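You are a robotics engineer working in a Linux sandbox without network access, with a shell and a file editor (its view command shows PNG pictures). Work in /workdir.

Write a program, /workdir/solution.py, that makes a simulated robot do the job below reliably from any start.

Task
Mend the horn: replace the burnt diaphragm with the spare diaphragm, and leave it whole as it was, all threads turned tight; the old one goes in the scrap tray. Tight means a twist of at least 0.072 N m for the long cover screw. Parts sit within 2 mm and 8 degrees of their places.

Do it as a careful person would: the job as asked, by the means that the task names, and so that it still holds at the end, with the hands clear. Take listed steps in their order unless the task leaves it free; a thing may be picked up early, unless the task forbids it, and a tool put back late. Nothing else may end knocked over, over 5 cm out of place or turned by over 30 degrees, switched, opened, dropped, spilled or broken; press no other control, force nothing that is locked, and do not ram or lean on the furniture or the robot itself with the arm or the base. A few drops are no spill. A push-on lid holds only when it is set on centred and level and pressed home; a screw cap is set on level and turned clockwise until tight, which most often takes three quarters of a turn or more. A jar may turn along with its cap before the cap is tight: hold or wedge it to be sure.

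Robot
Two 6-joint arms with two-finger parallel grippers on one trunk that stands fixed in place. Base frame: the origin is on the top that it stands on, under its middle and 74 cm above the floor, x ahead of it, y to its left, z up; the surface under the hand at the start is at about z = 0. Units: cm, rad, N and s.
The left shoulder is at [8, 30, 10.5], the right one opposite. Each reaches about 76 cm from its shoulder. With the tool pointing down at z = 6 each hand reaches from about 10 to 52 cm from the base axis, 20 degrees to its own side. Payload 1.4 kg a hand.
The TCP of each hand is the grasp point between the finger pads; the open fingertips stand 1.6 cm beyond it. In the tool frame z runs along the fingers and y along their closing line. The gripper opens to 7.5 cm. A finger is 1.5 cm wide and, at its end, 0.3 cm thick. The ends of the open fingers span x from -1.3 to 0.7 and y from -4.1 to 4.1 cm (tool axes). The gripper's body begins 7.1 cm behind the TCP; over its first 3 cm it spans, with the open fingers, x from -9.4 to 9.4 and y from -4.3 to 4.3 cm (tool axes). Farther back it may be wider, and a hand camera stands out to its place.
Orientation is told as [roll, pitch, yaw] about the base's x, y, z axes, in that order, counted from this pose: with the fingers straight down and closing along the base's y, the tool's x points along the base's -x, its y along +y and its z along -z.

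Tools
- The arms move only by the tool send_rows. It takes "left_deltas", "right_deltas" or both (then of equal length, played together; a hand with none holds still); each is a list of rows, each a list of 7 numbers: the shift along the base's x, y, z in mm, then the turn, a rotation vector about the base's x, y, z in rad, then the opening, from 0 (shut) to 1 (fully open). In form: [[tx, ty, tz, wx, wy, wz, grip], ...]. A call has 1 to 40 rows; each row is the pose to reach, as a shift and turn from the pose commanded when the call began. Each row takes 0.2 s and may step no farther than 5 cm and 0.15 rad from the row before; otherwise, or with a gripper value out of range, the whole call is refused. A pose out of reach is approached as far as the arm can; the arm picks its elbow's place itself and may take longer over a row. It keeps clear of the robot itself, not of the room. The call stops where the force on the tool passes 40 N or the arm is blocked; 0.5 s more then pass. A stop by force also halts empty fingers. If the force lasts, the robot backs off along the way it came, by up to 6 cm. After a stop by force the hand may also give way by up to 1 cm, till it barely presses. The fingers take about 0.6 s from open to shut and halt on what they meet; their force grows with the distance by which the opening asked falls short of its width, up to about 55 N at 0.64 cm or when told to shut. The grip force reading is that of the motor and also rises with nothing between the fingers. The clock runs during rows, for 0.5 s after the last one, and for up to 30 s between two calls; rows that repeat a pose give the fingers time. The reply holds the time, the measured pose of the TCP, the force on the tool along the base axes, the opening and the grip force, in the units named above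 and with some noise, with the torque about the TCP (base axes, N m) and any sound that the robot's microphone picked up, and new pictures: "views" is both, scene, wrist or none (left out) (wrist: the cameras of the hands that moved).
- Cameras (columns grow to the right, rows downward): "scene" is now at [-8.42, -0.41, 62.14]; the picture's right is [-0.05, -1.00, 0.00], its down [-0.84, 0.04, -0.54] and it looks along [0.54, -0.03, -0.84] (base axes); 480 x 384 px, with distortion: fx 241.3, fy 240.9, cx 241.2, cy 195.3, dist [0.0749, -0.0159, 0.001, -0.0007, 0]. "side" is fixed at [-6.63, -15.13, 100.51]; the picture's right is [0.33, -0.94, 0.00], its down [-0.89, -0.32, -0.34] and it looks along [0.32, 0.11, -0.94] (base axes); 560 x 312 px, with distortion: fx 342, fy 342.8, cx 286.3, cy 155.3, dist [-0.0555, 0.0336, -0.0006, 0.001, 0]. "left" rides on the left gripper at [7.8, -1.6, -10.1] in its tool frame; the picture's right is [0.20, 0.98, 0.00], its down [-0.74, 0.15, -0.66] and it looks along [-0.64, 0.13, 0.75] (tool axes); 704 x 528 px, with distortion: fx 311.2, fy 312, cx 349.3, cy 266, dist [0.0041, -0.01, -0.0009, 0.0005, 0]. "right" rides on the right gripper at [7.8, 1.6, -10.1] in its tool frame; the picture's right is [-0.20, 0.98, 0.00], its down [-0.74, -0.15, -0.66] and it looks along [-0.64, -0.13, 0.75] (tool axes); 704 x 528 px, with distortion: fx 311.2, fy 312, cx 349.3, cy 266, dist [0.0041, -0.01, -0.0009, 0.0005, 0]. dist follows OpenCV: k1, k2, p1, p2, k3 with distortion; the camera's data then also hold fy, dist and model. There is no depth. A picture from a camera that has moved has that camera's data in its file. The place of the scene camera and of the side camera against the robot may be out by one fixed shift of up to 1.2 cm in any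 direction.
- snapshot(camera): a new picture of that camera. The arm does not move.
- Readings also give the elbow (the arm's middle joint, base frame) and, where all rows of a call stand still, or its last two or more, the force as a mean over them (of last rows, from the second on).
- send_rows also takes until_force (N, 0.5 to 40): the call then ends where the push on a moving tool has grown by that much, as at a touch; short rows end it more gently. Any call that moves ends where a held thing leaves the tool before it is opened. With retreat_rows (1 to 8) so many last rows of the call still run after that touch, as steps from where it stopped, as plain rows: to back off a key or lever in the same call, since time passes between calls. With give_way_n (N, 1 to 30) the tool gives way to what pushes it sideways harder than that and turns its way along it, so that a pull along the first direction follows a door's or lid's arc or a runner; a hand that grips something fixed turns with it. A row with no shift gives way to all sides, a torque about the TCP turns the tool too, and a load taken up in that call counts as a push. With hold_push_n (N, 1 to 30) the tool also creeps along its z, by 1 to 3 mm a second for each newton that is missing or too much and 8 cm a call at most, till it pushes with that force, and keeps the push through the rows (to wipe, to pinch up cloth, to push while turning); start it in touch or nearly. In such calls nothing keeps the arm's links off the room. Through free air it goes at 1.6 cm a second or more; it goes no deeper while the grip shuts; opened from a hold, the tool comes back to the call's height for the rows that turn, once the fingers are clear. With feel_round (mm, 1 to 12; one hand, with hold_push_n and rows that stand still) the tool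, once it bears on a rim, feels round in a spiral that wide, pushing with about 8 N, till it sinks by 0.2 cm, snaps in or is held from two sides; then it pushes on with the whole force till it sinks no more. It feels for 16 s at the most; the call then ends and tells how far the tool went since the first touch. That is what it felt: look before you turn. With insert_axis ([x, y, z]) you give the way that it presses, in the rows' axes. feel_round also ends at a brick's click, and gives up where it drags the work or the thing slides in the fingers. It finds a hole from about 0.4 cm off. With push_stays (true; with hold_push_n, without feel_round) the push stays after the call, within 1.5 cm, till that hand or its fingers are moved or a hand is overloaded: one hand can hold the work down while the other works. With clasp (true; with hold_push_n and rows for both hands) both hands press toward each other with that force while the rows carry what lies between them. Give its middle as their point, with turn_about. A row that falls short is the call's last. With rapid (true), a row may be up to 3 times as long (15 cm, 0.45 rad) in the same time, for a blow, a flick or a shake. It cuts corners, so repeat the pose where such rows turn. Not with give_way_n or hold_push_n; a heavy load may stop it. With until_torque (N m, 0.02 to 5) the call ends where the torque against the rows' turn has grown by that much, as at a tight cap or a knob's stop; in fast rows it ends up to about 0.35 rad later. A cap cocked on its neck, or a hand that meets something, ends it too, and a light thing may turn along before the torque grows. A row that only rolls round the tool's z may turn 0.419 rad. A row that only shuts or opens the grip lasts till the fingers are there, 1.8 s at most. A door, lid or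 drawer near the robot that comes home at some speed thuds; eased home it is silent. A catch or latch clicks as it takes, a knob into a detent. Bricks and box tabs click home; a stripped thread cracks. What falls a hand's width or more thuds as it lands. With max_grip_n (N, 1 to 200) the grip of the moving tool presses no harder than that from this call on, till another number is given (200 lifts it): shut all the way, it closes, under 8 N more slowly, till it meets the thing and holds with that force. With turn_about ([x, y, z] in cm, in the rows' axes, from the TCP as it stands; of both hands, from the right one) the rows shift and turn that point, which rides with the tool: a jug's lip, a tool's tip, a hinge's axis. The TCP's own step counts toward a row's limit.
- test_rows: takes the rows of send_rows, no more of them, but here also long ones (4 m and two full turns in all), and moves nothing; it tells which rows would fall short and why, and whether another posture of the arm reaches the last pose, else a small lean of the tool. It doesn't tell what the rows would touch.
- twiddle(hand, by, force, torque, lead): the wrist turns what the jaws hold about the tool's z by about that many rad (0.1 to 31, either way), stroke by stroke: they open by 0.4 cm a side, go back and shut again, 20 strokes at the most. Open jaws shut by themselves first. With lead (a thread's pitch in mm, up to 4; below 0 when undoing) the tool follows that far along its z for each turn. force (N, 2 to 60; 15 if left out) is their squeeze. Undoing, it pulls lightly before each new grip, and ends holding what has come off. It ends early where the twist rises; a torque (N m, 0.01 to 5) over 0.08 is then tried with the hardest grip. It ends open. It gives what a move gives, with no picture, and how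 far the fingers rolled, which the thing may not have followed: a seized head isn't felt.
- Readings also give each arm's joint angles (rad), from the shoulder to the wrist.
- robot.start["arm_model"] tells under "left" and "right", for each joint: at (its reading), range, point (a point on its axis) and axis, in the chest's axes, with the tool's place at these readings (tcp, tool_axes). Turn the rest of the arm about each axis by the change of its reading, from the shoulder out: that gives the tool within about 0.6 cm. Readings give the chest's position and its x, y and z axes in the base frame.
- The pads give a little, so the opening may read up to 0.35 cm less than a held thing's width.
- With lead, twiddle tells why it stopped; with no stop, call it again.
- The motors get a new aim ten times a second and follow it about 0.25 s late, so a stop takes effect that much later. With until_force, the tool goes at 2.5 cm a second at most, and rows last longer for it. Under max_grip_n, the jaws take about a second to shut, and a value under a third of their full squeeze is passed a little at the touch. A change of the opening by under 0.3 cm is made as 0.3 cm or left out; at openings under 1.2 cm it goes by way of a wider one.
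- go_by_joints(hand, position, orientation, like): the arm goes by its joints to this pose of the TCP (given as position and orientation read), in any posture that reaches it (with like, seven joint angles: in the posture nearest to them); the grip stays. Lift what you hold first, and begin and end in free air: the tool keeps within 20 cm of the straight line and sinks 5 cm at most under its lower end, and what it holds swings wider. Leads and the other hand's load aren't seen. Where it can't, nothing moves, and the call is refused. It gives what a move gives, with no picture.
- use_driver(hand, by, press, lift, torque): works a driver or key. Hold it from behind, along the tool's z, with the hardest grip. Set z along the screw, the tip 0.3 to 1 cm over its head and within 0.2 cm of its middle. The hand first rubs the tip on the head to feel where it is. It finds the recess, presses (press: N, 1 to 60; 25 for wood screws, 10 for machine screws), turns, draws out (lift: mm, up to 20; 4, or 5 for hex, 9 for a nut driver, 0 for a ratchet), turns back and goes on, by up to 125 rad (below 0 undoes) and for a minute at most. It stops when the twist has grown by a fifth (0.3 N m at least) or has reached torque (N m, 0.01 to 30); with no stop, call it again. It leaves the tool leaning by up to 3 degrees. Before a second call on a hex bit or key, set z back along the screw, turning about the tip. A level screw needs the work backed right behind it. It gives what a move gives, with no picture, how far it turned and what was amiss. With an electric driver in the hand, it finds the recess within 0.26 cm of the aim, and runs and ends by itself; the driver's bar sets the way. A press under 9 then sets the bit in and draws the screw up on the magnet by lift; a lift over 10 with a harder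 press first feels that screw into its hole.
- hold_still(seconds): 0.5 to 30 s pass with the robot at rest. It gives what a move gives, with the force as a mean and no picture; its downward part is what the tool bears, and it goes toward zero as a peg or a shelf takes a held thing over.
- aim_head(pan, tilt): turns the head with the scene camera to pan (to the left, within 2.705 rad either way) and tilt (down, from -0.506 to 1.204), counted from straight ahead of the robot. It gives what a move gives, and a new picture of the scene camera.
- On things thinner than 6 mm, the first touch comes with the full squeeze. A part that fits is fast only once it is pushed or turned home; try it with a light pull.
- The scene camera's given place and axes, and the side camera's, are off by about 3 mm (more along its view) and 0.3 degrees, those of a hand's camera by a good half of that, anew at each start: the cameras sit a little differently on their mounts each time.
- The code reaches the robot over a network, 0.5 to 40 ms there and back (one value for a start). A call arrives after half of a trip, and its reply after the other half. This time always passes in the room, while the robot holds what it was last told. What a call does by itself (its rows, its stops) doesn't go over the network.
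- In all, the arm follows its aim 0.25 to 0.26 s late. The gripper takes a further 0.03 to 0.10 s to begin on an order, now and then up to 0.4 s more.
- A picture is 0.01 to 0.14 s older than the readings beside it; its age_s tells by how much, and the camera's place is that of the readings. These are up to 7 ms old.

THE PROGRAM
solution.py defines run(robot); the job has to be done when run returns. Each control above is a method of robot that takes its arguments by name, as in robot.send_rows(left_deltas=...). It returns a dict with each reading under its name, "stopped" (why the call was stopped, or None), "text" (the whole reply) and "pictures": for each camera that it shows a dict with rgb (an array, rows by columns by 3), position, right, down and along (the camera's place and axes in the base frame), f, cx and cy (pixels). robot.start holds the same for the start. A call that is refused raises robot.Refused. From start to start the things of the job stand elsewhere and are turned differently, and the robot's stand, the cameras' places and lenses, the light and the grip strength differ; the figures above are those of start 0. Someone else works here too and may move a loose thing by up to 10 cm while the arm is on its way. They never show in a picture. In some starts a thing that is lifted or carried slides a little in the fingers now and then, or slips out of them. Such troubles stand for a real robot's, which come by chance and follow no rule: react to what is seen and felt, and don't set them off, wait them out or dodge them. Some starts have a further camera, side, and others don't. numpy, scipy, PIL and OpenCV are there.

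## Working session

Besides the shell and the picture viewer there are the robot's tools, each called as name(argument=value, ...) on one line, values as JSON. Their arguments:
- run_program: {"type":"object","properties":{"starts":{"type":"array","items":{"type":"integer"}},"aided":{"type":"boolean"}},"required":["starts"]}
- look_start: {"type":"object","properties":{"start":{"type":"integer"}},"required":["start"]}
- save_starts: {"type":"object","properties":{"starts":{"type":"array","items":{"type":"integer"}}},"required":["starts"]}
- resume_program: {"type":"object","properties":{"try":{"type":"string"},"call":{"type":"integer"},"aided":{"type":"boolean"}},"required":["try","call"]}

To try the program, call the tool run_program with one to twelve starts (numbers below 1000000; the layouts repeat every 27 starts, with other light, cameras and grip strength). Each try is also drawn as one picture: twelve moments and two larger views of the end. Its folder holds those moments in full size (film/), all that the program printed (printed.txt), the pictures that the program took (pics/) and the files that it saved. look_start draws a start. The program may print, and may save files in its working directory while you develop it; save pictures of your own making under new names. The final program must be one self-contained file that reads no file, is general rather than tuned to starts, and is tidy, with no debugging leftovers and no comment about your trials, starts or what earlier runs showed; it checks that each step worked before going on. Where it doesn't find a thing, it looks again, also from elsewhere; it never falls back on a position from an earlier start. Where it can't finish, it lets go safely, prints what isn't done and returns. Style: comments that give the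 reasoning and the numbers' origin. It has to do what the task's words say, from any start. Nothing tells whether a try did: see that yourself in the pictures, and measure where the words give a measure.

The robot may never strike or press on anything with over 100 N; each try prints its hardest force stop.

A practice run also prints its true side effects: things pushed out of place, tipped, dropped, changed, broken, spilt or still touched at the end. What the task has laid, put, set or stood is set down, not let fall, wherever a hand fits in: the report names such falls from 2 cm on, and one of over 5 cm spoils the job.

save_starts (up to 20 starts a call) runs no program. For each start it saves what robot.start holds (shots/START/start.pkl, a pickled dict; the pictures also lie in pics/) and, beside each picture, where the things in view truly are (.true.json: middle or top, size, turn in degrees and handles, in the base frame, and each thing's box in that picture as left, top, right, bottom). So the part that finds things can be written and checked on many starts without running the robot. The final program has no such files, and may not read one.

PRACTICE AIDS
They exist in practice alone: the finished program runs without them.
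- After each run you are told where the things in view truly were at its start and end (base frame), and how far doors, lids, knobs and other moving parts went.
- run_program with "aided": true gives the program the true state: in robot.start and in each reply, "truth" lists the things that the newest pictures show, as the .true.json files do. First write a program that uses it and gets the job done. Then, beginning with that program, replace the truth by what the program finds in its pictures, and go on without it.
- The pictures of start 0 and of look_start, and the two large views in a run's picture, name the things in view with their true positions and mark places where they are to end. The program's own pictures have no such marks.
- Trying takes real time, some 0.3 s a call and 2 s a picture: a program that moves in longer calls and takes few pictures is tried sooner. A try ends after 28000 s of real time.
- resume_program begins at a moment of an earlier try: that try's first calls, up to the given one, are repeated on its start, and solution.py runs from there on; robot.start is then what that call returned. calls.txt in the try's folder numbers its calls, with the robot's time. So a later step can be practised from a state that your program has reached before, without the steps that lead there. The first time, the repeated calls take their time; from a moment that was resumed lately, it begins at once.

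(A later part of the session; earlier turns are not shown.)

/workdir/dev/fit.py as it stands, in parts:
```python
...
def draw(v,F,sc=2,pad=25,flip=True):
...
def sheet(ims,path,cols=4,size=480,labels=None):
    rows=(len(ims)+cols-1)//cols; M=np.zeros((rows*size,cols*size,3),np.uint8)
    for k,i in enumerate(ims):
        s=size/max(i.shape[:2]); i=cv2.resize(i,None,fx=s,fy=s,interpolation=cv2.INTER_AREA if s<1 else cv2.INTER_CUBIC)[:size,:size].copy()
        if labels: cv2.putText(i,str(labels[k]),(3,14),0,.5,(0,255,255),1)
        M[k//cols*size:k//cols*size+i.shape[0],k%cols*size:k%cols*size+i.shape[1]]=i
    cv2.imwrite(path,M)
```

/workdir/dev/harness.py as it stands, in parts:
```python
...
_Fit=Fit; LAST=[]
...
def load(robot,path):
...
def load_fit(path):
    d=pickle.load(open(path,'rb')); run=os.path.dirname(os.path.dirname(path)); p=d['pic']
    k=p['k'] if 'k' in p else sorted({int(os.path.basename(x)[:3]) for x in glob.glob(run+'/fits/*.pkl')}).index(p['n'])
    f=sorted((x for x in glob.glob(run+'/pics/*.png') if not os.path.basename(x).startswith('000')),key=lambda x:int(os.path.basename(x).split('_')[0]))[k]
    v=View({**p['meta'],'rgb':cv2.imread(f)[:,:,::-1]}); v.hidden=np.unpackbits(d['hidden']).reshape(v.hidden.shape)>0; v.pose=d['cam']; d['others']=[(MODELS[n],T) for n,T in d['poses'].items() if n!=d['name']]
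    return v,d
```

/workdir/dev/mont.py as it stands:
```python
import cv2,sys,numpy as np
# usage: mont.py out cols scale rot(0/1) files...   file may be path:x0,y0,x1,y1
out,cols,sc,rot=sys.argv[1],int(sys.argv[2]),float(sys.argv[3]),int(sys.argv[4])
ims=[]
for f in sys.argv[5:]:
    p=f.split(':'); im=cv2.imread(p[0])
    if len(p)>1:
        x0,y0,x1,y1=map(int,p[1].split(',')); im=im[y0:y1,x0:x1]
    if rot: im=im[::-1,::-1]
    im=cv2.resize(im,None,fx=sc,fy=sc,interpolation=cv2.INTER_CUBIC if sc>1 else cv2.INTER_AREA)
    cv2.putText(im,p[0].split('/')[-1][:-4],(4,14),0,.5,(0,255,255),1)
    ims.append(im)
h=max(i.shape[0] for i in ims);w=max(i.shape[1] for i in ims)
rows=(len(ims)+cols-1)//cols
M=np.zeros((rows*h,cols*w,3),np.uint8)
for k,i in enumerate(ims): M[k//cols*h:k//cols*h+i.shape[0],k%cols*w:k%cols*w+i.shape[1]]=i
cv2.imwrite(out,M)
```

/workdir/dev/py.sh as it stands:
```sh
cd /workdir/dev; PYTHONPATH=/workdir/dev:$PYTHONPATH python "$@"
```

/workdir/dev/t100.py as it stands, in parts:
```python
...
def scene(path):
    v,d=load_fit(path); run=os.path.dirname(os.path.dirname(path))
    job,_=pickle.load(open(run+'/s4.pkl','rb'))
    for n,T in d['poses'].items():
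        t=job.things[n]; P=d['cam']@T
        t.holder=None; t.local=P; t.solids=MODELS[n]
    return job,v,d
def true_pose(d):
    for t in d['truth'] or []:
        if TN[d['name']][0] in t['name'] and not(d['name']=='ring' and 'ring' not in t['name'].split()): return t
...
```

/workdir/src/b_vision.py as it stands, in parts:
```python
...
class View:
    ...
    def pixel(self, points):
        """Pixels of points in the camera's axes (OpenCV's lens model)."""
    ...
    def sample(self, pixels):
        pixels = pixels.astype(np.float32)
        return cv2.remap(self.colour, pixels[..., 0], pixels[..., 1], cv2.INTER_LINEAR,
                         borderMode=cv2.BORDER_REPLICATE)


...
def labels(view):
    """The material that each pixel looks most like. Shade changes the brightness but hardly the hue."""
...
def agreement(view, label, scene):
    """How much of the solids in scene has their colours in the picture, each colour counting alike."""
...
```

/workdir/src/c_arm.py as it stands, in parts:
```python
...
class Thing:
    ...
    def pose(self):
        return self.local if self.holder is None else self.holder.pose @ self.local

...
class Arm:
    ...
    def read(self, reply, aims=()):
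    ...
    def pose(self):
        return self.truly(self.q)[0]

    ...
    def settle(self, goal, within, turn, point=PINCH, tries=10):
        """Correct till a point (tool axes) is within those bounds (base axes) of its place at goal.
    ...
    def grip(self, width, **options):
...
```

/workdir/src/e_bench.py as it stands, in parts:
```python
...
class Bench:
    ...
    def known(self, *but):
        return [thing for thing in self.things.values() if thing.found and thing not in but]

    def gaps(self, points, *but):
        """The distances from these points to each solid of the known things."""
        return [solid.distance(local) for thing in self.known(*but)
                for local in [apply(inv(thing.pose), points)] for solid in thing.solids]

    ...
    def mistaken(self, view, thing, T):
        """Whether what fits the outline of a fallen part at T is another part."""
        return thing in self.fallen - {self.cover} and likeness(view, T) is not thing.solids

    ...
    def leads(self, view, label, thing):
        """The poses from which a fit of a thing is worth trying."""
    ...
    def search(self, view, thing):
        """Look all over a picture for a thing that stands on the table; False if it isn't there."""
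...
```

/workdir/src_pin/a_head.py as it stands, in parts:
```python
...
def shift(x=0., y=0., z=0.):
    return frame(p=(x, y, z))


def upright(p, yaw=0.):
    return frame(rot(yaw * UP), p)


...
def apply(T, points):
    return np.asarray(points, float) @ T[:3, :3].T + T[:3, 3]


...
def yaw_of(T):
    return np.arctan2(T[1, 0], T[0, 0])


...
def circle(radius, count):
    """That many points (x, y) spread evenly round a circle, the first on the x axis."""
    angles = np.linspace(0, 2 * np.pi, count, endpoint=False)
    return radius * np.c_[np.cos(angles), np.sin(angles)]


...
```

```bash
cd /workdir && cat > dev/t111.py <<'E'
from lib import *
import re
for l in open('/workdir/runs/094_start334/sends.jsonl'):
    d=json.loads(l)
    if 219<=d['n']<=231:
        q,q0,a,tr=(np.array(d[k]) for k in('q','q0','aims','trim'))
        print(d['n'],'dq',((q-q0)*1e3).round(1),'lead',((a[-1]-q-tr-d['strain'])*1e3).round(1),'trim',(tr*1e3).round(1),d['w'],d['F'])
D=collections.defaultdict(list)
for log in sorted(glob.glob('/workdir/runs/0[6-9]*/log.txt')):
    L=open(log).read().split('\n'); step=0
    for a,b in zip(L,L[1:]):
        if a.startswith('=== STEP'): step=int(a.split()[2])
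        if '.settle(' in a and '.grip(0)' in b:
            p,q=(np.array(re.search(r' at \[(.*?)\]',x).group(1).split(),float) for x in (a,b))
            g=np.array(re.search(r'settle\(\[(.*?)\]',a).group(1).split(),float)
            D[step].append(np.r_[q-p,q-g])
for s in sorted(D):
    X=np.array(D[s]); print(s,len(X),X.mean(0),X.std(0),np.percentile(X[:,2],[0,2,10,50,90,98,100]),np.percentile(X[:,5],[0,2,10,50,90,98,100]))
E
bash dev/py.sh /workdir/dev/t111.py
```

```text
219 dq [0. 0. 0. 0. 0. 0.] lead [ 2.4  0.3  1.1 -0.8 -2.7 -0. ] trim [ 0.5  1.   3.8 -4.7  1.6  0.8] 7.5 [0.4, -0.3, 0.5]
220 dq [ -3.5  52.3  33.1 -18.7  -1.3  -3.3] lead [-4.9 20.2 -9.9  3.9 -1.4 -3.4] trim [ 0.5  1.   3.8 -4.7  1.6  0.8] 7.5 [0.5, -0.1, 1.3]
221 dq [0. 0. 0. 0. 0. 0.] lead [-4.9 18.  -9.9  3.9 -1.4 -3.4] trim [ 0.5  3.2  3.8 -4.7  1.6  0.8] 7.5 [0.2, -0.7, 1.9]
222 dq [  2.   44.4 -20.8   8.6  -1.    2.4] lead [  6.5  12.4 -11.4   7.5   7.1   3.8] trim [ 0.5  3.2  3.8 -4.7  1.6  0.8] 7.5 [-0.4, 3.0, -1.0]
223 dq [0. 0. 0. 0. 0. 0.] lead [  6.5  12.6 -11.6   7.5   7.1   3.8] trim [ 0.5  3.   4.  -4.7  1.6  0.8] 7.5 [-2.2, 2.9, -0.5]
224 dq [ 3.   3.6 -0.1 -1.3  3.9  0.6] lead [ 4.6 12.5 -7.1  9.5 -0.9  2.4] trim [ 0.5  3.   4.  -4.7  1.6  0.8] 7.5 [-0.7, 2.5, -0.4]
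225 dq [ 0.  -0.5 10.7 -7.2 -1.1 -0.2] lead [  2.5   0.5 -10.7   7.2   1.1   0.2] trim [ 0.5  3.   4.  -4.7  1.6  0.8] 5.71 [-1.1, 2.5, -0.7]
226 dq [ 0.  -1.8  3.1 -3.6  1.   0.2] lead [ 1.9  1.8 -3.1  3.6 -1.  -0.2] trim [ 0.5  3.   4.  -4.7  1.6  0.8] 5.37 [1.3, -3.8, 2.6]
227 dq [ 0.  -0.2 -0.5  0.2  0.7  0.2] lead [ 1.3  0.2  0.5 -0.2 -0.7 -0.2] trim [ 0.5  3.   4.  -4.7  1.6  0.8] 5.37 [0.7, -2.6, 1.8]
228 dq [  0.  -35.8   2.   -0.2   2.2  -0.7] lead [ -0.3 -27.4  -2.    0.4  -2.2   0.7] trim [ 0.5  3.   4.  -4.7  1.6  0.8] 5.37 [1.2, -2.4, -0.6]
229 dq [  0.  -14.8  -1.9  -0.3  -1.    2.1] lead [  1.3 -29.7  -2.1   0.8  -3.4  -0.7] trim [ 0.5  3.   4.  -4.7  1.6  0.8] 5.37 [0.3, -1.2, -1.7]
230 dq [  0.  -21.1   5.1  -6.    0.8   0.4] lead [  0.5 -18.2  -5.4   7.1  -3.3  -3.2] trim [ 0.5  3.   4.  -4.7  1.6  0.8] 5.37 [2.8, -2.8, 0.2]
231 dq [0. 0. 0. 0. 0. 0.] lead [  0.5 -18.2  -5.4   7.1  -3.3  -3.2] trim [ 0.5  3.   4.  -4.7  1.6  0.8] 5.37 [2.1, -4.2, 0.4]Traceback (most recent call last):
  File "/workdir/dev/t111.py", line 12, in <module>
    if a.startswith('=== STEP'): step=int(a.split()[2])
                                      ~~~^^^^^^^^^^^^^^
ValueError: invalid literal for int() with base 10: 'straighten'
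```

```bash
cd /workdir && sed -i 's/step=int(a.split()\[2\])/step=a.split()[2]/' dev/t111.py && bash dev/py.sh /workdir/dev/t111.py | tail -12; P=runs/093_start336/pics; python dev/mont.py v/a.png 3 0.6 1 $(for n in 284 286 289 291 296 298; do echo $P/${n}_left.png; done)
```

```text
220 dq [ -3.5  52.3  33.1 -18.7  -1.3  -3.3] lead [-4.9 20.2 -9.9  3.9 -1.4 -3.4] trim [ 0.5  1.   3.8 -4.7  1.6  0.8] 7.5 [0.5, -0.1, 1.3]
221 dq [0. 0. 0. 0. 0. 0.] lead [-4.9 18.  -9.9  3.9 -1.4 -3.4] trim [ 0.5  3.2  3.8 -4.7  1.6  0.8] 7.5 [0.2, -0.7, 1.9]
222 dq [  2.   44.4 -20.8   8.6  -1.    2.4] lead [  6.5  12.4 -11.4   7.5   7.1   3.8] trim [ 0.5  3.2  3.8 -4.7  1.6  0.8] 7.5 [-0.4, 3.0, -1.0]
223 dq [0. 0. 0. 0. 0. 0.] lead [  6.5  12.6 -11.6   7.5   7.1   3.8] trim [ 0.5  3.   4.  -4.7  1.6  0.8] 7.5 [-2.2, 2.9, -0.5]
224 dq [ 3.   3.6 -0.1 -1.3  3.9  0.6] lead [ 4.6 12.5 -7.1  9.5 -0.9  2.4] trim [ 0.5  3.   4.  -4.7  1.6  0.8] 7.5 [-0.7, 2.5, -0.4]
225 dq [ 0.  -0.5 10.7 -7.2 -1.1 -0.2] lead [  2.5   0.5 -10.7   7.2   1.1   0.2] trim [ 0.5  3.   4.  -4.7  1.6  0.8] 5.71 [-1.1, 2.5, -0.7]
226 dq [ 0.  -1.8  3.1 -3.6  1.   0.2] lead [ 1.9  1.8 -3.1  3.6 -1.  -0.2] trim [ 0.5  3.   4.  -4.7  1.6  0.8] 5.37 [1.3, -3.8, 2.6]
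227 dq [ 0.  -0.2 -0.5  0.2  0.7  0.2] lead [ 1.3  0.2  0.5 -0.2 -0.7 -0.2] trim [ 0.5  3.   4.  -4.7  1.6  0.8] 5.37 [0.7, -2.6, 1.8]
228 dq [  0.  -35.8   2.   -0.2   2.2  -0.7] lead [ -0.3 -27.4  -2.    0.4  -2.2   0.7] trim [ 0.5  3.   4.  -4.7  1.6  0.8] 5.37 [1.2, -2.4, -0.6]
229 dq [  0.  -14.8  -1.9  -0.3  -1.    2.1] lead [  1.3 -29.7  -2.1   0.8  -3.4  -0.7] trim [ 0.5  3.   4.  -4.7  1.6  0.8] 5.37 [0.3, -1.2, -1.7]
230 dq [  0.  -21.1   5.1  -6.    0.8   0.4] lead [  0.5 -18.2  -5.4   7.1  -3.3  -3.2] trim [ 0.5  3.   4.  -4.7  1.6  0.8] 5.37 [2.8, -2.8, 0.2]
231 dq [0. 0. 0. 0. 0. 0.] lead [  0.5 -18.2  -5.4   7.1  -3.3  -3.2] trim [ 0.5  3.   4.  -4.7  1.6  0.8] 5.37 [2.1, -4.2, 0.4]Traceback (most recent call last):
  File "/workdir/dev/t111.py", line 17, in <module>
    for s in sorted(D):
             ~~~~~~^^^
TypeError: '<' not supported between instances of 'int' and 'str'
```

View /workdir/v/a.png

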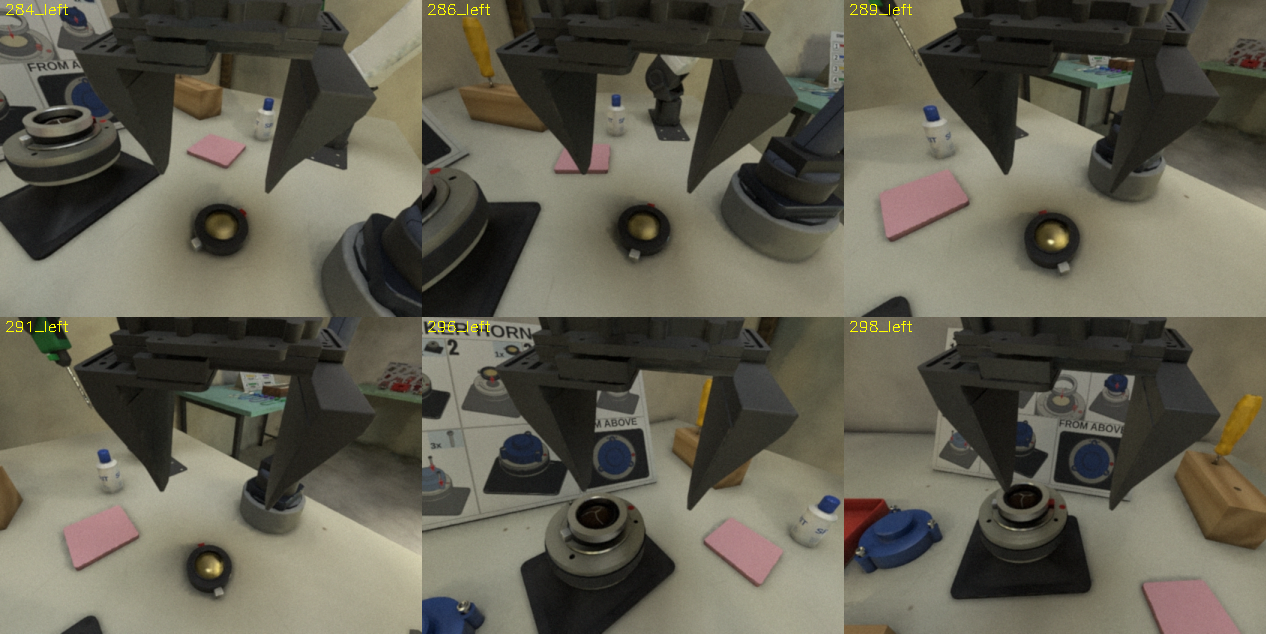

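```bash
cd /workdir && cat dev/t102.py; cat dev/t103.py; sed -n 1,75p src/b_vision.py; nproc; ls -d runs/0[89]*/fits | wc -l
```

```text
from t100 import *
from multiprocessing import Pool
def one(path):
    job,v,d=scene('/workdir/runs/'+path); thing=job.things[d['name']]; tr=true_pose(d)
    job.fallen={thing}; job.false_leads=[]; thing.last_seen=thing.pose; t0=time.time()
    n=len(job.leads(v,labels(v),thing)); r=Bench.search(job,v,thing); Q=thing.pose
    return '%s %s leads %d %.0fs %s %s tilt %.0f yaw %.0f'%(path,tr and (tr['centre'],tr['tilt'],tr['yaw']+90),n,time.time()-t0,r,Q[:3,3],np.degrees(np.arccos(min(1,Q[2,2]))),np.degrees(yaw_of(Q)))
for l in Pool(8).map(one,sys.argv[1:]): print(l)
from t100 import *
from multiprocessing import Pool
def one(path):
    job,v,d=scene('/workdir/runs/'+path); thing=job.things[d['name']]; tr=true_pose(d)
    job.fallen={thing}; job.false_leads=[]; thing.last_seen=thing.pose; cam=inv(v.pose); lab=labels(v)
    others=[(t.solids,cam@t.pose) for t in job.known(thing)]; doubt=np.diag(np.array([1.5,1.5,.6,.03,.03,.3])**2+ASLANT**2); R=[]
    for lead in job.leads(v,lab,thing):
        F=harness._Fit(v,thing.solids,cam@lead,doubt,others)
        if F.share>.35 and F.count>15 and not job.mistaken(v,thing,F.pose):
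            Q=v.pose@F.pose; a=agreement(v,lab,[(thing.solids,F.pose)])
            R.append((F.share*a,F.share,F.count,np.min(job.gaps(apply(Q,thing.corners),thing)),np.degrees(np.arccos(min(1,Q[2,2]))),Q[:3,3]))
    s='%s %s\n'%(path,tr and (tr['centre'],tr['tilt'])); seen=[]
    for r in sorted(R,key=lambda r:-r[0]):
        if r[0]>.3 and all(np.linalg.norm(r[5]-p)>1 for p in seen) and len(seen)<5: seen.append(r[5]); s+='   %.2f %.2f/%d gap %.1f tilt %.0f %s\n'%r
    return s
for l in Pool(2).map(one,sys.argv[1:]): print(l,end='')


# ---------------------------------------------------------------- pictures

class View:
    """One picture with its lens. Colours are kept as (brightness, blueness, redness)."""

    def __init__(self, picture):
        self.focal = np.array([picture['f'], picture.get('fy', picture['f'])])
        self.centre = np.array([picture['cx'], picture['cy']])
        self.dist = np.array(picture.get('dist', np.zeros(5)), float)
        u, _, vt = np.linalg.svd(np.array([picture[k] for k in ('right', 'down', 'along')], float).T)
        self.pose = frame(u @ vt, picture['position'])
        # Most of the brighter pixels are table; scaling them to its colour evens out light and cast.
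        pixels = picture['rgb'][::4, ::4].reshape(-1, 3)
        bright = pixels[np.argsort(pixels.sum(1))[len(pixels) * 6 // 10:len(pixels) * 9 // 10]]
        self.rgb = (picture['rgb'] * ([170, 163, 135] / np.median(bright, axis=0))).astype(np.float32)
        r, g, b = np.moveaxis(self.rgb, 2, 0)
        self.colour = cv2.GaussianBlur(np.dstack([.3 * r + .5 * g + .2 * b, b - (r + g) / 2, r - g]), (0, 0), .7)
        self.light = cv2.blur(self.colour[..., 0], (9, 9))
        self.hidden = np.zeros(r.shape, bool)
        self.gauged = []        # the arms whose pose this picture has confirmed so far

    def pixel(self, points):
        """Pixels of points in the camera's axes (OpenCV's lens model)."""
        a, b = np.moveaxis(points[..., :2] / np.maximum(points[..., 2:], .1), -1, 0)
        k1, k2, p1, p2, k3 = self.dist
        r2 = np.minimum(a * a + b * b, 3.)
        k = 1 + r2 * (k1 + r2 * (k2 + r2 * k3))
        return np.stack([a * k + 2 * p1 * a * b + p2 * (r2 + 2 * a * a),
                         b * k + p1 * (r2 + 2 * b * b) + 2 * p2 * a * b], -1) * self.focal + self.centre

    def ray(self, pixels):
        pixels = np.asarray(pixels, float)
        ray = np.concatenate([(pixels - self.centre) / self.focal, np.ones_like(pixels[..., :1])], -1)
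        for _ in range(6):
            ray[..., :2] += (pixels - self.pixel(ray)) / self.focal
        return ray

    def shows(self, pixels, border=4):
        rows, columns = self.hidden.shape
        u, v = np.round(pixels).astype(int).T
        inside = (u >= border) & (v >= border) & (u < columns - border) & (v < rows - border)
        return inside & ~self.hidden[v.clip(0, rows - 1), u.clip(0, columns - 1)]

    def sample(self, pixels):
        pixels = pixels.astype(np.float32)
        return cv2.remap(self.colour, pixels[..., 0], pixels[..., 1], cv2.INTER_LINEAR,
                         borderMode=cv2.BORDER_REPLICATE)


# Mean and spread of each material's (brightness, blueness, redness), read off the pictures.
MATERIALS = {
    'table': ((150, -30, 6), (40, 11, 4)), 'black': ((30, -2, 0), (12, 5, 4)),
    'steel': ((115, -15, 3), (40, 22, 6)), 'chrome': ((120, -8, 0), (60, 12, 6)),
    'bright': ((145, -20, 3), (35, 12, 6)), 'gold': ((95, -45, 10), (50, 20, 10)),
    'blue': ((62, 46, -20), (22, 14, 9)), 'red': ((85, -50, 100), (30, 20, 25)),
    'wood': ((115, -56, 28), (30, 12, 6)), 'yellow': ((130, -125, 40), (30, 25, 15)),
    'green': ((65, -15, -46), (22, 12, 14)), 'pink': ((155, -26, 50), (35, 12, 12))}
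MEAN, SPREAD = np.array(list(MATERIALS.values()), float).transpose(1, 0, 2)
BLACK, STEEL, SHINY, BLUE = (list(MATERIALS).index(name) for name in ('black', 'steel', 'bright', 'blue'))
COLOURED = [BLACK, *range(BLUE, len(MATERIALS))]


def labels(view):
    """The material that each pixel looks most like. Shade changes the brightness but hardly the hue."""
    hue, hues = (colour[..., 1:] / (colour[..., :1] + 15) * [1, 1.5] for colour in (view.colour, MEAN))
    label = ((hue[:, :, None] - hues) ** 2).sum(3).argmin(2)
    plain = label < BLUE
    label[plain] = np.where(view.colour[plain, 0] < 100, BLACK, 0)
    return label


def line_points(a, b, step):
    """Points along a line, each with the line's direction: rows of six."""
2
88
```

```bash
cd /workdir && cat dev/t100.py; cat dev/t101.py; for r in runs/09[12]_*; do grep -h "^\[fell\]\|^\[drop\]" $r/log.txt | tr '\n' ' ' | sed "s#^#$(basename $r) #" | sed "s/'centre': //g; s/\[drop\] //g; s/'yaw': [-0-9]*, //g" | cut -c1-230; echo; done
```

```text
from harness import *
import harness
def scene(path):
    v,d=load_fit(path); run=os.path.dirname(os.path.dirname(path))
    job,_=pickle.load(open(run+'/s4.pkl','rb'))
    for n,T in d['poses'].items():
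        t=job.things[n]; P=d['cam']@T
        t.holder=None; t.local=P; t.solids=MODELS[n]
    return job,v,d
def true_pose(d):
    for t in d['truth'] or []:
        if TN[d['name']][0] in t['name'] and not(d['name']=='ring' and 'ring' not in t['name'].split()): return t
if __name__=='__main__':
  for path in sys.argv[1:]:
    job,v,d=scene('/workdir/runs/'+path); thing=job.things[d['name']]; tr=true_pose(d); cam=inv(v.pose)
    others=[(t.solids,cam@t.pose) for t in job.known(thing)]
    P=v.pose@d['fit']; R=thing.solids[0].radius; res=[]; t0=time.time()
    doubt=np.diag(np.array([1.5,1.5,.6,.03,.03,.3])**2+ASLANT**2)
    for tilt in (0,.25,.5,.8):
      for way in circle(1,8 if tilt else 1):
        pose=frame(rot(tilt*np.cross([*way,0],UP)),[*P[:2,3],R*np.sin(tilt)])@turned(yaw_of(P))
        under=pose[:3,3]+np.outer([0,.5,1],R*np.r_[way*np.cos(tilt),np.sin(tilt)])
        F=harness._Fit(v,thing.solids,cam@pose,doubt,others); Q=v.pose@F.pose
        res.append((F.share,F.count,tilt,np.min(job.gaps(under,thing)),Q[:3,3],np.degrees(np.arccos(Q[2,2]))))
    print(path,tr and (tr['centre'],tr['tilt']),'%.1fs'%(time.time()-t0),'flat %.2f'%res[0][0])
    for r in sorted(res,key=lambda r:-r[0])[:4]: print('    %.2f/%d start %.2f gap %.1f'%r[:4],r[4],'tilt %.0f'%r[5])
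from harness import *
from t100 import true_pose
from multiprocessing import Pool
def one(path):
    try: v,d=load_fit(path)
    except Exception as e: return
    tr=true_pose(d); P=d['cam']@d['fit']
    if not d['ok'] or not tr or np.linalg.norm(P[:2,3]-tr['centre'][:2])>2 or abs(P[2,3]-tr['centre'][2])>1.6 or d['width']<6.2: return
    out=[]
    for r in (2.4,.9):
        px=v.pixel(apply(d['fit'],np.c_[circle(r,12),np.ones(12)])); out.append(np.median(v.sample(px[None])[0],0))
    return d['name'],P[2,3]>5,path,np.r_[out[0],out[1]],d['fit'][2,3]
if __name__=='__main__':
    ps=[p for n in ('ring','burnt','spare') for p in glob.glob('/workdir/runs/0[89]*/fits/*_%s.pkl'%n) if os.path.isdir(os.path.dirname(p)+'/../pics')]
    R=[r for r in Pool(8).map(one,ps) if r]
    for n in ('ring','burnt diaphragm','spare diaphragm'):
      for h in (False,True):
        A=np.array([r[3] for r in R if r[0]==n and r[1]==h]); print(n,'horn' if h else 'table',len(A))
        for k,t in ((0,'rim'),(3,'middle'),(4,'middle blue')): print('   ',t,np.percentile(A[:,k],[0,2,10,50,90,98,100]).round(0))
    for a in (1.2,1.3,1.4,1.5):
        print(a,collections.Counter((r[0][:5],'spare' if r[3][3]>a*r[3][0] else 'ring' if r[3][0]>52 else 'burnt') for r in R))
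091_start322 ring [41.97 21.21  5.93] [fell] {[41.6, 20.4, 0.9], 'yaw': -52.0, 'tilt': 0} spare diaphragm [37.06 47.17  5.05] [fell] {[38.7, 45.4, 1.6], 'yaw': -5.0, 'tilt': 15} 

091_start323 cover [32.39 -5.08 14.84] [fell] {[33.6, -4.7, 10.2], 'yaw': -89.0, 'tilt': 7} ring [38.41  6.65 11.46] [fell] {[37.0, 7.7, 2.0], 'yaw': -76.0, 'tilt': 37} 

091_start324 spare diaphragm [ 17.13 -12.84   4.88] [fell] {[18.7, -11.4, 0.8], 'yaw': -169.0, 'tilt': 0} ring [25.47 -8.49  4.86] [fell] {[26.2, -7.7, 0.5], 'yaw': -100.0, 'tilt': 0} cover [45.97 21.47  8.45] [fell] {[58.6, 21.8,

091_start325 spare diaphragm [18.9  -4.04  6.05] [fell] {[18.9, -3.3, 0.8], 'yaw': -135.0, 'tilt': 0} ring [ 17.49 -11.77   6.84] [fell] {[18.3, -10.8, 0.5], 'yaw': -113.0, 'tilt': 0} cover [34.11 -1.2  17.32] [fell] {[32.1, 16.1,

091_start326 ring [37.6  -9.81 12.04] [fell] {[37.8, -10.1, 9.5], 'yaw': -91.0, 'tilt': 0} burnt diaphragm [ 22.75 -12.8    5.04] [fell] {[22.0, -9.5, 1.6], 'yaw': -119.0, 'tilt': 18} 

091_start327 cover [35.37 -8.67 11.16] [fell] {[34.4, 0.2, 2.0], 'yaw': 40.0, 'tilt': 180} 

091_start328 ring [28.52  3.45  6.04] [fell] {[28.5, 5.5, 2.3], 'yaw': 93.0, 'tilt': 131} 

091_start329 cover [ 25.97 -12.25   5.46] [fell] {[24.1, -13.1, 2.7], 'yaw': -103.0, 'tilt': 11} 

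091_start330 ring [39.54 28.02  5.98] [fell] {[38.7, 27.5, 0.5], 'yaw': -41.0, 'tilt': 0} burnt diaphragm [40.07 33.85  4.87] [fell] {[38.7, 33.4, 1.7], 'yaw': -32.0, 'tilt': 0} 

091_start331 ring [ 21.53 -14.2    5.56] [fell] {[22.6, -11.3, 1.4], 'yaw': -99.0, 'tilt': 20} spare diaphragm [36.06 46.46  5.17] [fell] {[36.0, 46.3, 1.7], 'yaw': -3.0, 'tilt': 0} 

091_start332 cover [34.25 18.4   5.98] [fell] {[34.1, 18.1, 2.4], 'yaw': -49.0, 'tilt': 0} ring [18.69 -9.68  4.87] [fell] {[20.0, -8.1, 1.3], 'yaw': -107.0, 'tilt': 18} 

091_start333 ring [15.72 -8.42  4.67] [fell] {[15.1, -8.7, 1.4], 'yaw': -107.0, 'tilt': 21} 

092_start310 ring [47.75 12.54  5.36] [fell] {[46.9, 12.4, 1.4], 'yaw': -60.0, 'tilt': 20} spare diaphragm [33.63 43.44  6.17] [fell] {[33.2, 42.9, 0.8], 'yaw': -3.0, 'tilt': 0} 

092_start311 ring [35.86 -0.71 11.55] [fell] {} 

092_start312 ring [32.71 -5.37 14.88] [fell] {[33.0, -5.0, 9.5], 'yaw': -90.0, 'tilt': 0} burnt diaphragm [38.82 14.54  9.15] [fell] {[35.0, 14.5, 4.1], 'yaw': -104.0, 'tilt': 165} 

092_start313 ring [42.49 37.61  6.84] [fell] {[44.7, 35.8, 2.0], 'yaw': -34.0, 'tilt': 36} 

092_start314 spare diaphragm [ 31.18 -14.44  16.43] [fell] {[29.6, -15.2, 8.9], 'yaw': -93.0, 'tilt': 8} ring [39.42 -3.7  16.7 ] [fell] {[44.3, -0.8, 0.5], 'yaw': -40.0, 'tilt': 180} cover [35.44 -0.69  3.55] [fell] {[34.9, -0.9,

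092_start315 ring [38.46  7.29 11.23] [fell] {[38.4, 7.1, 2.0], 'yaw': -75.0, 'tilt': 36} burnt diaphragm [36.81  5.79 10.08] [fell] {[39.0, 4.6, 1.1], 'yaw': -90.0, 'tilt': 6} ring [39.99 19.27  9.66] [fell] {[40.8, 17.5, 2.3], '

092_start316 cover [40.65 -3.89 12.62] [fell] {[45.3, 13.5, 3.9], 'yaw': 3.0, 'tilt': 25} 

092_start317 ring [13.32 -6.82  5.07] [fell] {[14.2, -6.5, 1.4], 'yaw': -96.0, 'tilt': 20} burnt diaphragm [34.71 16.27  9.46] [fell] {} 

092_start318 ring [ 19.4  -12.62   3.29] [fell] {[19.5, -12.3, 1.8], 'yaw': -102.0, 'tilt': 3} spare diaphragm [27.07 -7.8   4.69] [fell] {[26.9, -7.9, 1.7], 'yaw': -89.0, 'tilt': 0} 

092_start319 ring [40.34 28.06  5.96] [fell] {[40.7, 27.9, 0.5], 'yaw': -55.0, 'tilt': 0} burnt diaphragm [ 21.9  -12.63   2.84] [fell] {[22.2, -12.4, 2.2], 'yaw': -108.0, 'tilt': 5} 

092_start320 cover [17.93  1.93  5.98] [fell] {[17.2, 2.9, 2.7], 'yaw': -107.0, 'tilt': 11} burnt diaphragm [17.75 -0.13  5.03] [fell] {[17.0, 0.2, 1.7], 'yaw': -107.0, 'tilt': 21} 

092_start333 ring [28.22  9.1   6.06] [fell] {[26.8, 10.5, 2.4], 'yaw': 123.0, 'tilt': 131} 
```

```bash
cd /workdir && cat > dev/t112.py <<'E'
from t100 import *
from multiprocessing import Pool
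import random
def tr_of(d,name): return true_pose({**d,'name':name})
def one(a):
    path,name=a
    try: job,v,d=scene(path)
    except Exception as e: return []
    for n in ('ring','burnt diaphragm'):
        if n not in d['poses']: job.things[n].holder=None; job.things[n].local=job.horn.pose@shift(z=PARTS[n].seat)
    for t in job.things.values(): t.solids=MODELS[t.name]
    thing=job.things[name]; tr=tr_of(d,name); cam=inv(v.pose); lab=labels(v); T0=thing.pose
    P=v.pose@d['fit']; thing.local=upright([P[0,3]+.7,P[1,3]-.7,0],yaw_of(P)); thing.last_seen=thing.pose
    job.fallen={thing}; job.false_leads=[]
    others=[(t.solids,cam@t.pose) for t in job.known(thing)]; doubt=np.diag(np.array([1.5,1.5,.6,.03,.03,.3])**2+ASLANT**2); R=[]
    for lead in job.leads(v,lab,thing):
        if (cam@lead)[2,3]>50: continue
        F=harness._Fit(v,thing.solids,cam@lead,doubt,others)
        if F.share*min(1,F.count/70)>.33 and F.count>15:
            Q=v.pose@F.pose; S=[v.sample(v.pixel(apply(F.pose,[np.c_[circle(r,24),np.ones(24)*z]])))[0] for r,z in ((2.4,1),(.9,1))]
            R.append(dict(path=path,name=name,share=F.share,count=F.count,agree=agreement(v,lab,[(thing.solids,F.pose)]),Q=Q,T=F.pose,S=S,mist=job.mistaken(v,thing,F.pose),tr=tr,T0=T0,lead=lead,gap=np.min(job.gaps(apply(Q,thing.corners),thing))))
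    return R
if __name__=='__main__':
    random.seed(1); jobs=[]
    for n,names,pat,k in (('spare',['ring','burnt diaphragm'],'08[0-9]*',36),('ring',['ring'],'09[12]*',50),('burnt',['burnt diaphragm'],'09[12]*',16),('scrap',['ring'],'08[0-9]*',8),('cover',['ring'],'08[0-9]*',8)):
        ps=[p for p in glob.glob('/workdir/runs/%s/fits/*_%s.pkl'%(pat,n)) if os.path.exists(os.path.dirname(p)+'/../s4.pkl') and os.path.isdir(os.path.dirname(p)+'/../pics')]
        random.shuffle(ps); got=[]
        for p in ps:
            d=pickle.load(open(p,'rb'))
            if d['ok'] and (d['cam']@d['fit'])[2,3]<3 and d['fit'][2,3]>17 and d['width']>7: got.append(p)
            if len(got)>=k: break
        print(n,len(got)); jobs+=[(p,m) for p in got for m in names]
    R=sum(Pool(2).map(one,jobs,1),[]); pickle.dump(R,open('/workdir/v/fp.pkl','wb')); print(len(R))
E
time bash dev/py.sh /workdir/dev/t112.py
```

```text
spare 36
ring 50
burnt 16
scrap 8
cover 8
Still running in the background as job /tmp/bash_jobs.1000/0a7fddee3128 (pid 12168).
```

```bash
cd /workdir && cat > dev/t113.py <<'E'
from lib import *
R=pickle.load(open('/workdir/v/fp.pkl','rb')); G=collections.defaultdict(list)
for r in R:
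    r['rate']=r['share']*min(1,r['count']/70)*r['agree']
    own=r['name'].split()[0] in os.path.basename(r['path'])
    d=np.linalg.norm((r['Q']-r['T0'])[:3,3])
    t=r['tr'] and np.linalg.norm(r['Q'][:2,3]-r['tr']['centre'][:2])
    r['kind']='T' if d<1 and t and t<2.2 else 'F' if not t or t>4 else '?'
    G[r['path'],r['name']].append(r)
def desc(r):
    rim,mid=r['S']
    return '%s %-34s %-5s %.2f %.2f/%3d ag %.2f z %.1f tilt %2.0f gap %.1f rim %s mid %s blue %.0f'%(r['kind'],r['path'][14:-4].replace('/fits',''),r['name'][:5],r['rate'],r['share'],r['count'],r['agree'],r['Q'][2,3],np.degrees(np.arccos(min(1,r['Q'][2,2]))),r['gap'],np.percentile(rim[:,0],[10,25,50]).round(),np.percentile(mid[:,0],[50]).round(),np.median(mid[:,1]))
if __name__=='__main__':
  for name in ('ring','burnt diaphragm'):
    T=[]
    for k,L in G.items():
        if k[1]!=name: continue
        F=[r for r in L if r['kind']=='F' and not r['mist'] and r['rate']>.35]
        if F: print(desc(max(F,key=lambda r:r['rate'])))
        F=[r for r in L if r['kind']=='T']
        if F: T.append(max(F,key=lambda r:r['rate']))
    print(name,len(T),'rates',np.percentile([r['rate'] for r in T],[0,5,10,25,50,100]),'rim25',np.percentile([np.percentile(r['S'][0][:,0],25) for r in T],[0,5,10,50,90,100]),'gap',np.percentile([r['gap'] for r in T],[0,5,10,50]))
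    for r in T:
        if r['mist'] or r['rate']<.5: print('  ',r['mist'],desc(r))
E
bash dev/py.sh /workdir/dev/t113.py
```

```text
F 085_start304/237_spare             ring  0.40 0.73/ 38 ag 1.00 z 2.1 tilt 50 gap -0.1 rim [ 36. 108. 166.] mid [171.] blue -18
F 085_start201/021_spare             ring  0.49 0.54/ 63 ag 1.00 z 0.9 tilt 42 gap -0.0 rim [53. 57. 65.] mid [62.] blue -35
F 089_start312/058_spare             ring  0.39 0.47/ 57 ag 1.00 z 1.2 tilt 42 gap 0.0 rim [29. 35. 51.] mid [74.] blue -40
F 089_start320/021_spare             ring  0.40 0.40/ 69 ag 1.00 z 2.7 tilt 42 gap -0.2 rim [17. 47. 80.] mid [17.] blue -6
F 089_start310/018_spare             ring  0.35 0.37/ 66 ag 1.00 z 4.6 tilt 39 gap 2.0 rim [ 86.  88. 104.] mid [102.] blue -18
F 085_start306/049_spare             ring  0.44 0.44/ 74 ag 1.00 z 1.3 tilt 27 gap -0.3 rim [20. 26. 45.] mid [58.] blue -33
F 085_start301/019_spare             ring  0.58 0.58/ 74 ag 1.00 z 0.6 tilt  7 gap -0.1 rim [50. 57. 62.] mid [82.] blue -48
F 085_start302/260_spare             ring  0.40 0.62/ 45 ag 1.00 z 6.8 tilt 48 gap -0.7 rim [59. 85. 98.] mid [93.] blue -21
F 085_start307/017_spare             ring  0.39 0.39/ 70 ag 1.00 z 5.2 tilt 39 gap 2.2 rim [72. 76. 83.] mid [82.] blue -24
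F 085_start305/017_spare             ring  0.43 0.43/ 71 ag 1.00 z 1.6 tilt 42 gap 0.3 rim [ 88.  96. 103.] mid [101.] blue -21
F 089_start321/425_spare             ring  0.53 0.53/ 72 ag 1.00 z 4.4 tilt 18 gap -0.4 rim [ 64.  82. 131.] mid [139.] blue -26
F 085_start303/266_spare             ring  0.43 0.47/ 63 ag 1.00 z 5.4 tilt 14 gap 0.3 rim [ 75.  85. 116.] mid [147.] blue -27
F 089_start321/077_spare             ring  0.36 0.46/ 56 ag 1.00 z -0.1 tilt 47 gap -0.4 rim [25. 30. 57.] mid [56.] blue -34
F 085_start306/268_spare             ring  0.40 0.40/ 71 ag 1.00 z 1.6 tilt 47 gap -0.2 rim [28. 33. 72.] mid [29.] blue -2
F 085_start301/323_spare             ring  0.86 0.86/148 ag 1.00 z 0.9 tilt  1 gap -0.2 rim [71. 78. 88.] mid [102.] blue -47
F 085_start306/017_spare             ring  0.41 0.41/ 71 ag 1.00 z 3.3 tilt 37 gap 2.5 rim [84. 91. 97.] mid [99.] blue -15
F 085_start304/295_spare             ring  0.35 0.37/ 67 ag 1.00 z 1.1 tilt 32 gap 0.0 rim [14. 24. 43.] mid [20.] blue -4
F 085_start308/047_spare             ring  0.37 0.37/ 70 ag 1.00 z 3.7 tilt 15 gap 3.0 rim [ 74.  83. 129.] mid [137.] blue -25
F 085_start300/261_spare             ring  0.50 0.50/ 83 ag 1.00 z 7.3 tilt 33 gap -0.0 rim [119. 145. 153.] mid [156.] blue -29
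F 089_start312/286_spare             ring  0.59 0.59/ 89 ag 1.00 z 4.4 tilt 44 gap 0.3 rim [57. 58. 61.] mid [62.] blue -59
F 085_start301/048_spare             ring  0.78 0.78/101 ag 1.00 z 0.9 tilt  2 gap -0.1 rim [41. 45. 60.] mid [65.] blue -37
F 091_start332/274_ring              ring  0.38 0.38/ 73 ag 1.00 z 4.5 tilt 14 gap 1.8 rim [ 50.  65. 149.] mid [153.] blue -30
F 092_start315/402_ring              ring  0.46 0.57/ 56 ag 1.00 z 2.1 tilt 39 gap -0.1 rim [185. 188. 192.] mid [195.] blue -37
F 092_start333/259_ring              ring  0.39 0.39/ 70 ag 1.00 z 1.0 tilt 20 gap -0.1 rim [47. 56. 74.] mid [58.] blue -53
F 092_start314/455_ring              ring  0.74 0.74/131 ag 1.00 z -0.0 tilt  2 gap 0.7 rim [116. 120. 129.] mid [95.] blue -21
F 091_start332/272_ring              ring  0.35 0.39/ 63 ag 1.00 z 4.4 tilt 10 gap 0.1 rim [ 55.  60. 110.] mid [152.] blue -30
F 091_start330/468_ring              ring  0.92 0.92/ 97 ag 1.00 z 3.3 tilt 31 gap 3.9 rim [189. 191. 193.] mid [195.] blue -20
F 092_start320/398_ring              ring  0.59 0.59/ 88 ag 1.00 z 6.1 tilt 38 gap 2.2 rim [129. 192. 194.] mid [174.] blue -28
F 091_start324/259_ring              ring  0.45 0.45/ 74 ag 1.00 z 4.2 tilt 22 gap 0.1 rim [ 82. 120. 133.] mid [136.] blue -23
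F 092_start314/494_ring              ring  0.66 0.66/143 ag 1.00 z -0.0 tilt  3 gap 4.1 rim [116. 121. 137.] mid [133.] blue -27
F 092_start314/452_ring              ring  0.72 0.72/161 ag 1.00 z -0.3 tilt  1 gap 0.9 rim [163. 167. 171.] mid [184.] blue -31
F 092_start315/409_ring              ring  0.59 0.59/ 71 ag 1.00 z 1.2 tilt 26 gap -0.2 rim [37. 59. 62.] mid [41.] blue -18
F 092_start315/434_ring              ring  0.60 0.60/ 72 ag 1.00 z 1.7 tilt 28 gap -1.2 rim [ 65.  79. 110.] mid [131.] blue 61
F 092_start314/384_ring              ring  0.42 0.42/ 94 ag 1.00 z 1.8 tilt 12 gap 0.3 rim [26. 64. 76.] mid [44.] blue -20
F 091_start330/227_ring              ring  0.66 0.66/ 99 ag 1.00 z 6.0 tilt 33 gap 3.2 rim [200. 206. 210.] mid [213.] blue -24
F 089_start311/230_scrap             ring  0.44 0.49/ 63 ag 1.00 z 0.4 tilt 57 gap -0.1 rim [ 76.  98. 184.] mid [184.] blue -33
F 085_start206/225_scrap             ring  0.44 0.44/ 78 ag 1.00 z 3.4 tilt 13 gap -0.1 rim [46. 49. 74.] mid [93.] blue 66
F 089_start315/268_scrap             ring  0.38 0.38/ 79 ag 1.00 z 2.6 tilt 21 gap 0.4 rim [132. 160. 167.] mid [173.] blue -27
F 085_start302/336_cover             ring  0.47 0.47/104 ag 1.00 z 1.8 tilt  6 gap -0.1 rim [50. 52. 53.] mid [39.] blue -19
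F 089_start319/341_cover             ring  0.87 0.87/102 ag 1.00 z 2.9 tilt 29 gap 0.6 rim [166. 169. 171.] mid [173.] blue -23
F 089_start314/330_cover             ring  0.41 0.57/ 50 ag 1.00 z 1.7 tilt 46 gap -0.0 rim [155. 157. 159.] mid [161.] blue -35
ring 37 rates [0.47 0.52 0.54 0.63 0.67 0.97] rim25 [ 51.88  54.08  55.62  88.65 122.3  146.77] gap [-0.2  -0.18 -0.06  2.67]
   False T 092_start318/386_ring              ring  0.47 0.47/103 ag 1.00 z 0.3 tilt  3 gap 4.4 rim [48. 52. 56.] mid [66.] blue -16
F 085_start303/266_spare             burnt 0.41 0.62/ 47 ag 1.00 z 1.5 tilt 17 gap -0.4 rim [14. 16. 34.] mid [32.] blue -5
F 085_start308/047_spare             burnt 0.50 0.63/ 57 ag 0.98 z -0.6 tilt 44 gap -0.2 rim [34. 35. 42.] mid [43.] blue -5
F 092_start312/493_burnt             burnt 0.50 0.78/ 45 ag 1.00 z 0.1 tilt 11 gap -0.8 rim [ 6.  9. 34.] mid [30.] blue -6
F 092_start312/463_burnt             burnt 0.37 0.72/ 39 ag 0.92 z 1.1 tilt 37 gap -1.3 rim [11. 12. 14.] mid [11.] blue -5
F 092_start312/381_burnt             burnt 0.37 0.64/ 45 ag 0.89 z 0.1 tilt  8 gap -0.2 rim [19. 35. 40.] mid [25.] blue -9
F 092_start320/317_burnt             burnt 0.40 0.72/ 39 ag 0.99 z 0.7 tilt 11 gap -0.9 rim [13. 24. 37.] mid [34.] blue -6
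F 092_start312/425_burnt             burnt 0.37 0.54/ 60 ag 0.80 z 0.4 tilt 18 gap -0.5 rim [12. 18. 23.] mid [31.] blue -23
F 092_start314/457_burnt             burnt 0.43 0.59/ 78 ag 0.74 z 0.6 tilt  1 gap 0.2 rim [27. 29. 37.] mid [15.] blue -10
burnt diaphragm 12 rates [0.3  0.39 0.47 0.49 0.51 0.72] rim25 [17.15 17.21 17.93 28.9  38.07 65.22] gap [-0.34 -0.3  -0.27 -0.08]
   True T 089_start312/286_spare             burnt 0.30 0.65/ 53 ag 0.60 z 0.6 tilt  5 gap -0.0 rim [58. 65. 66.] mid [45.] blue -21
   False T 092_start320/317_burnt             burnt 0.48 0.78/113 ag 0.62 z 1.0 tilt 21 gap 0.1 rim [16. 17. 18.] mid [11.] blue -9
   False T 092_start319/341_burnt             burnt 0.47 0.65/ 90 ag 0.72 z 1.2 tilt  3 gap -0.2 rim [26. 28. 31.] mid [27.] blue -16
   False T 092_start317/375_burnt             burnt 0.49 0.75/ 62 ag 0.74 z 0.5 tilt  2 gap -0.0 rim [10. 17. 25.] mid [16.] blue -11
   False T 092_start315/440_burnt             burnt 0.50 0.65/ 93 ag 0.76 z 0.4 tilt  1 gap 0.1 rim [23. 24. 30.] mid [18.] blue -15
```

```bash
cd /workdir && cat > dev/t114.py <<'E'
from t113 import *
from t100 import load_fit,harness
L=[]
for k,X in G.items():
    if k[1]!='ring': continue
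    F=[r for r in X if r['kind']=='F' and not r['mist'] and r['rate']>.45]
    if F: L.append(max(F,key=lambda r:r['rate']))
L.sort(key=lambda r:-r['rate']); ims=[]
for r in L[:20]:
    v,d=load_fit(r['path']); o=[(MODELS[n],T) for n,T in d['poses'].items() if n!='ring']
    ims.append(draw(v,harness._Fit(v,RING,r['T'],cov(.02,.004),o),sc=2,pad=30))
sheet(ims,'/workdir/v/a.png',5,270,['%s %.2f z%.1f t%.0f'%(r['path'][14:-4].replace('/fits','').replace('_start','/')[:12],r['rate'],r['Q'][2,3],np.degrees(np.arccos(min(1,r['Q'][2,2])))) for r in L[:20]])
E
bash dev/py.sh /workdir/dev/t114.py
```

```text
(no output)
```

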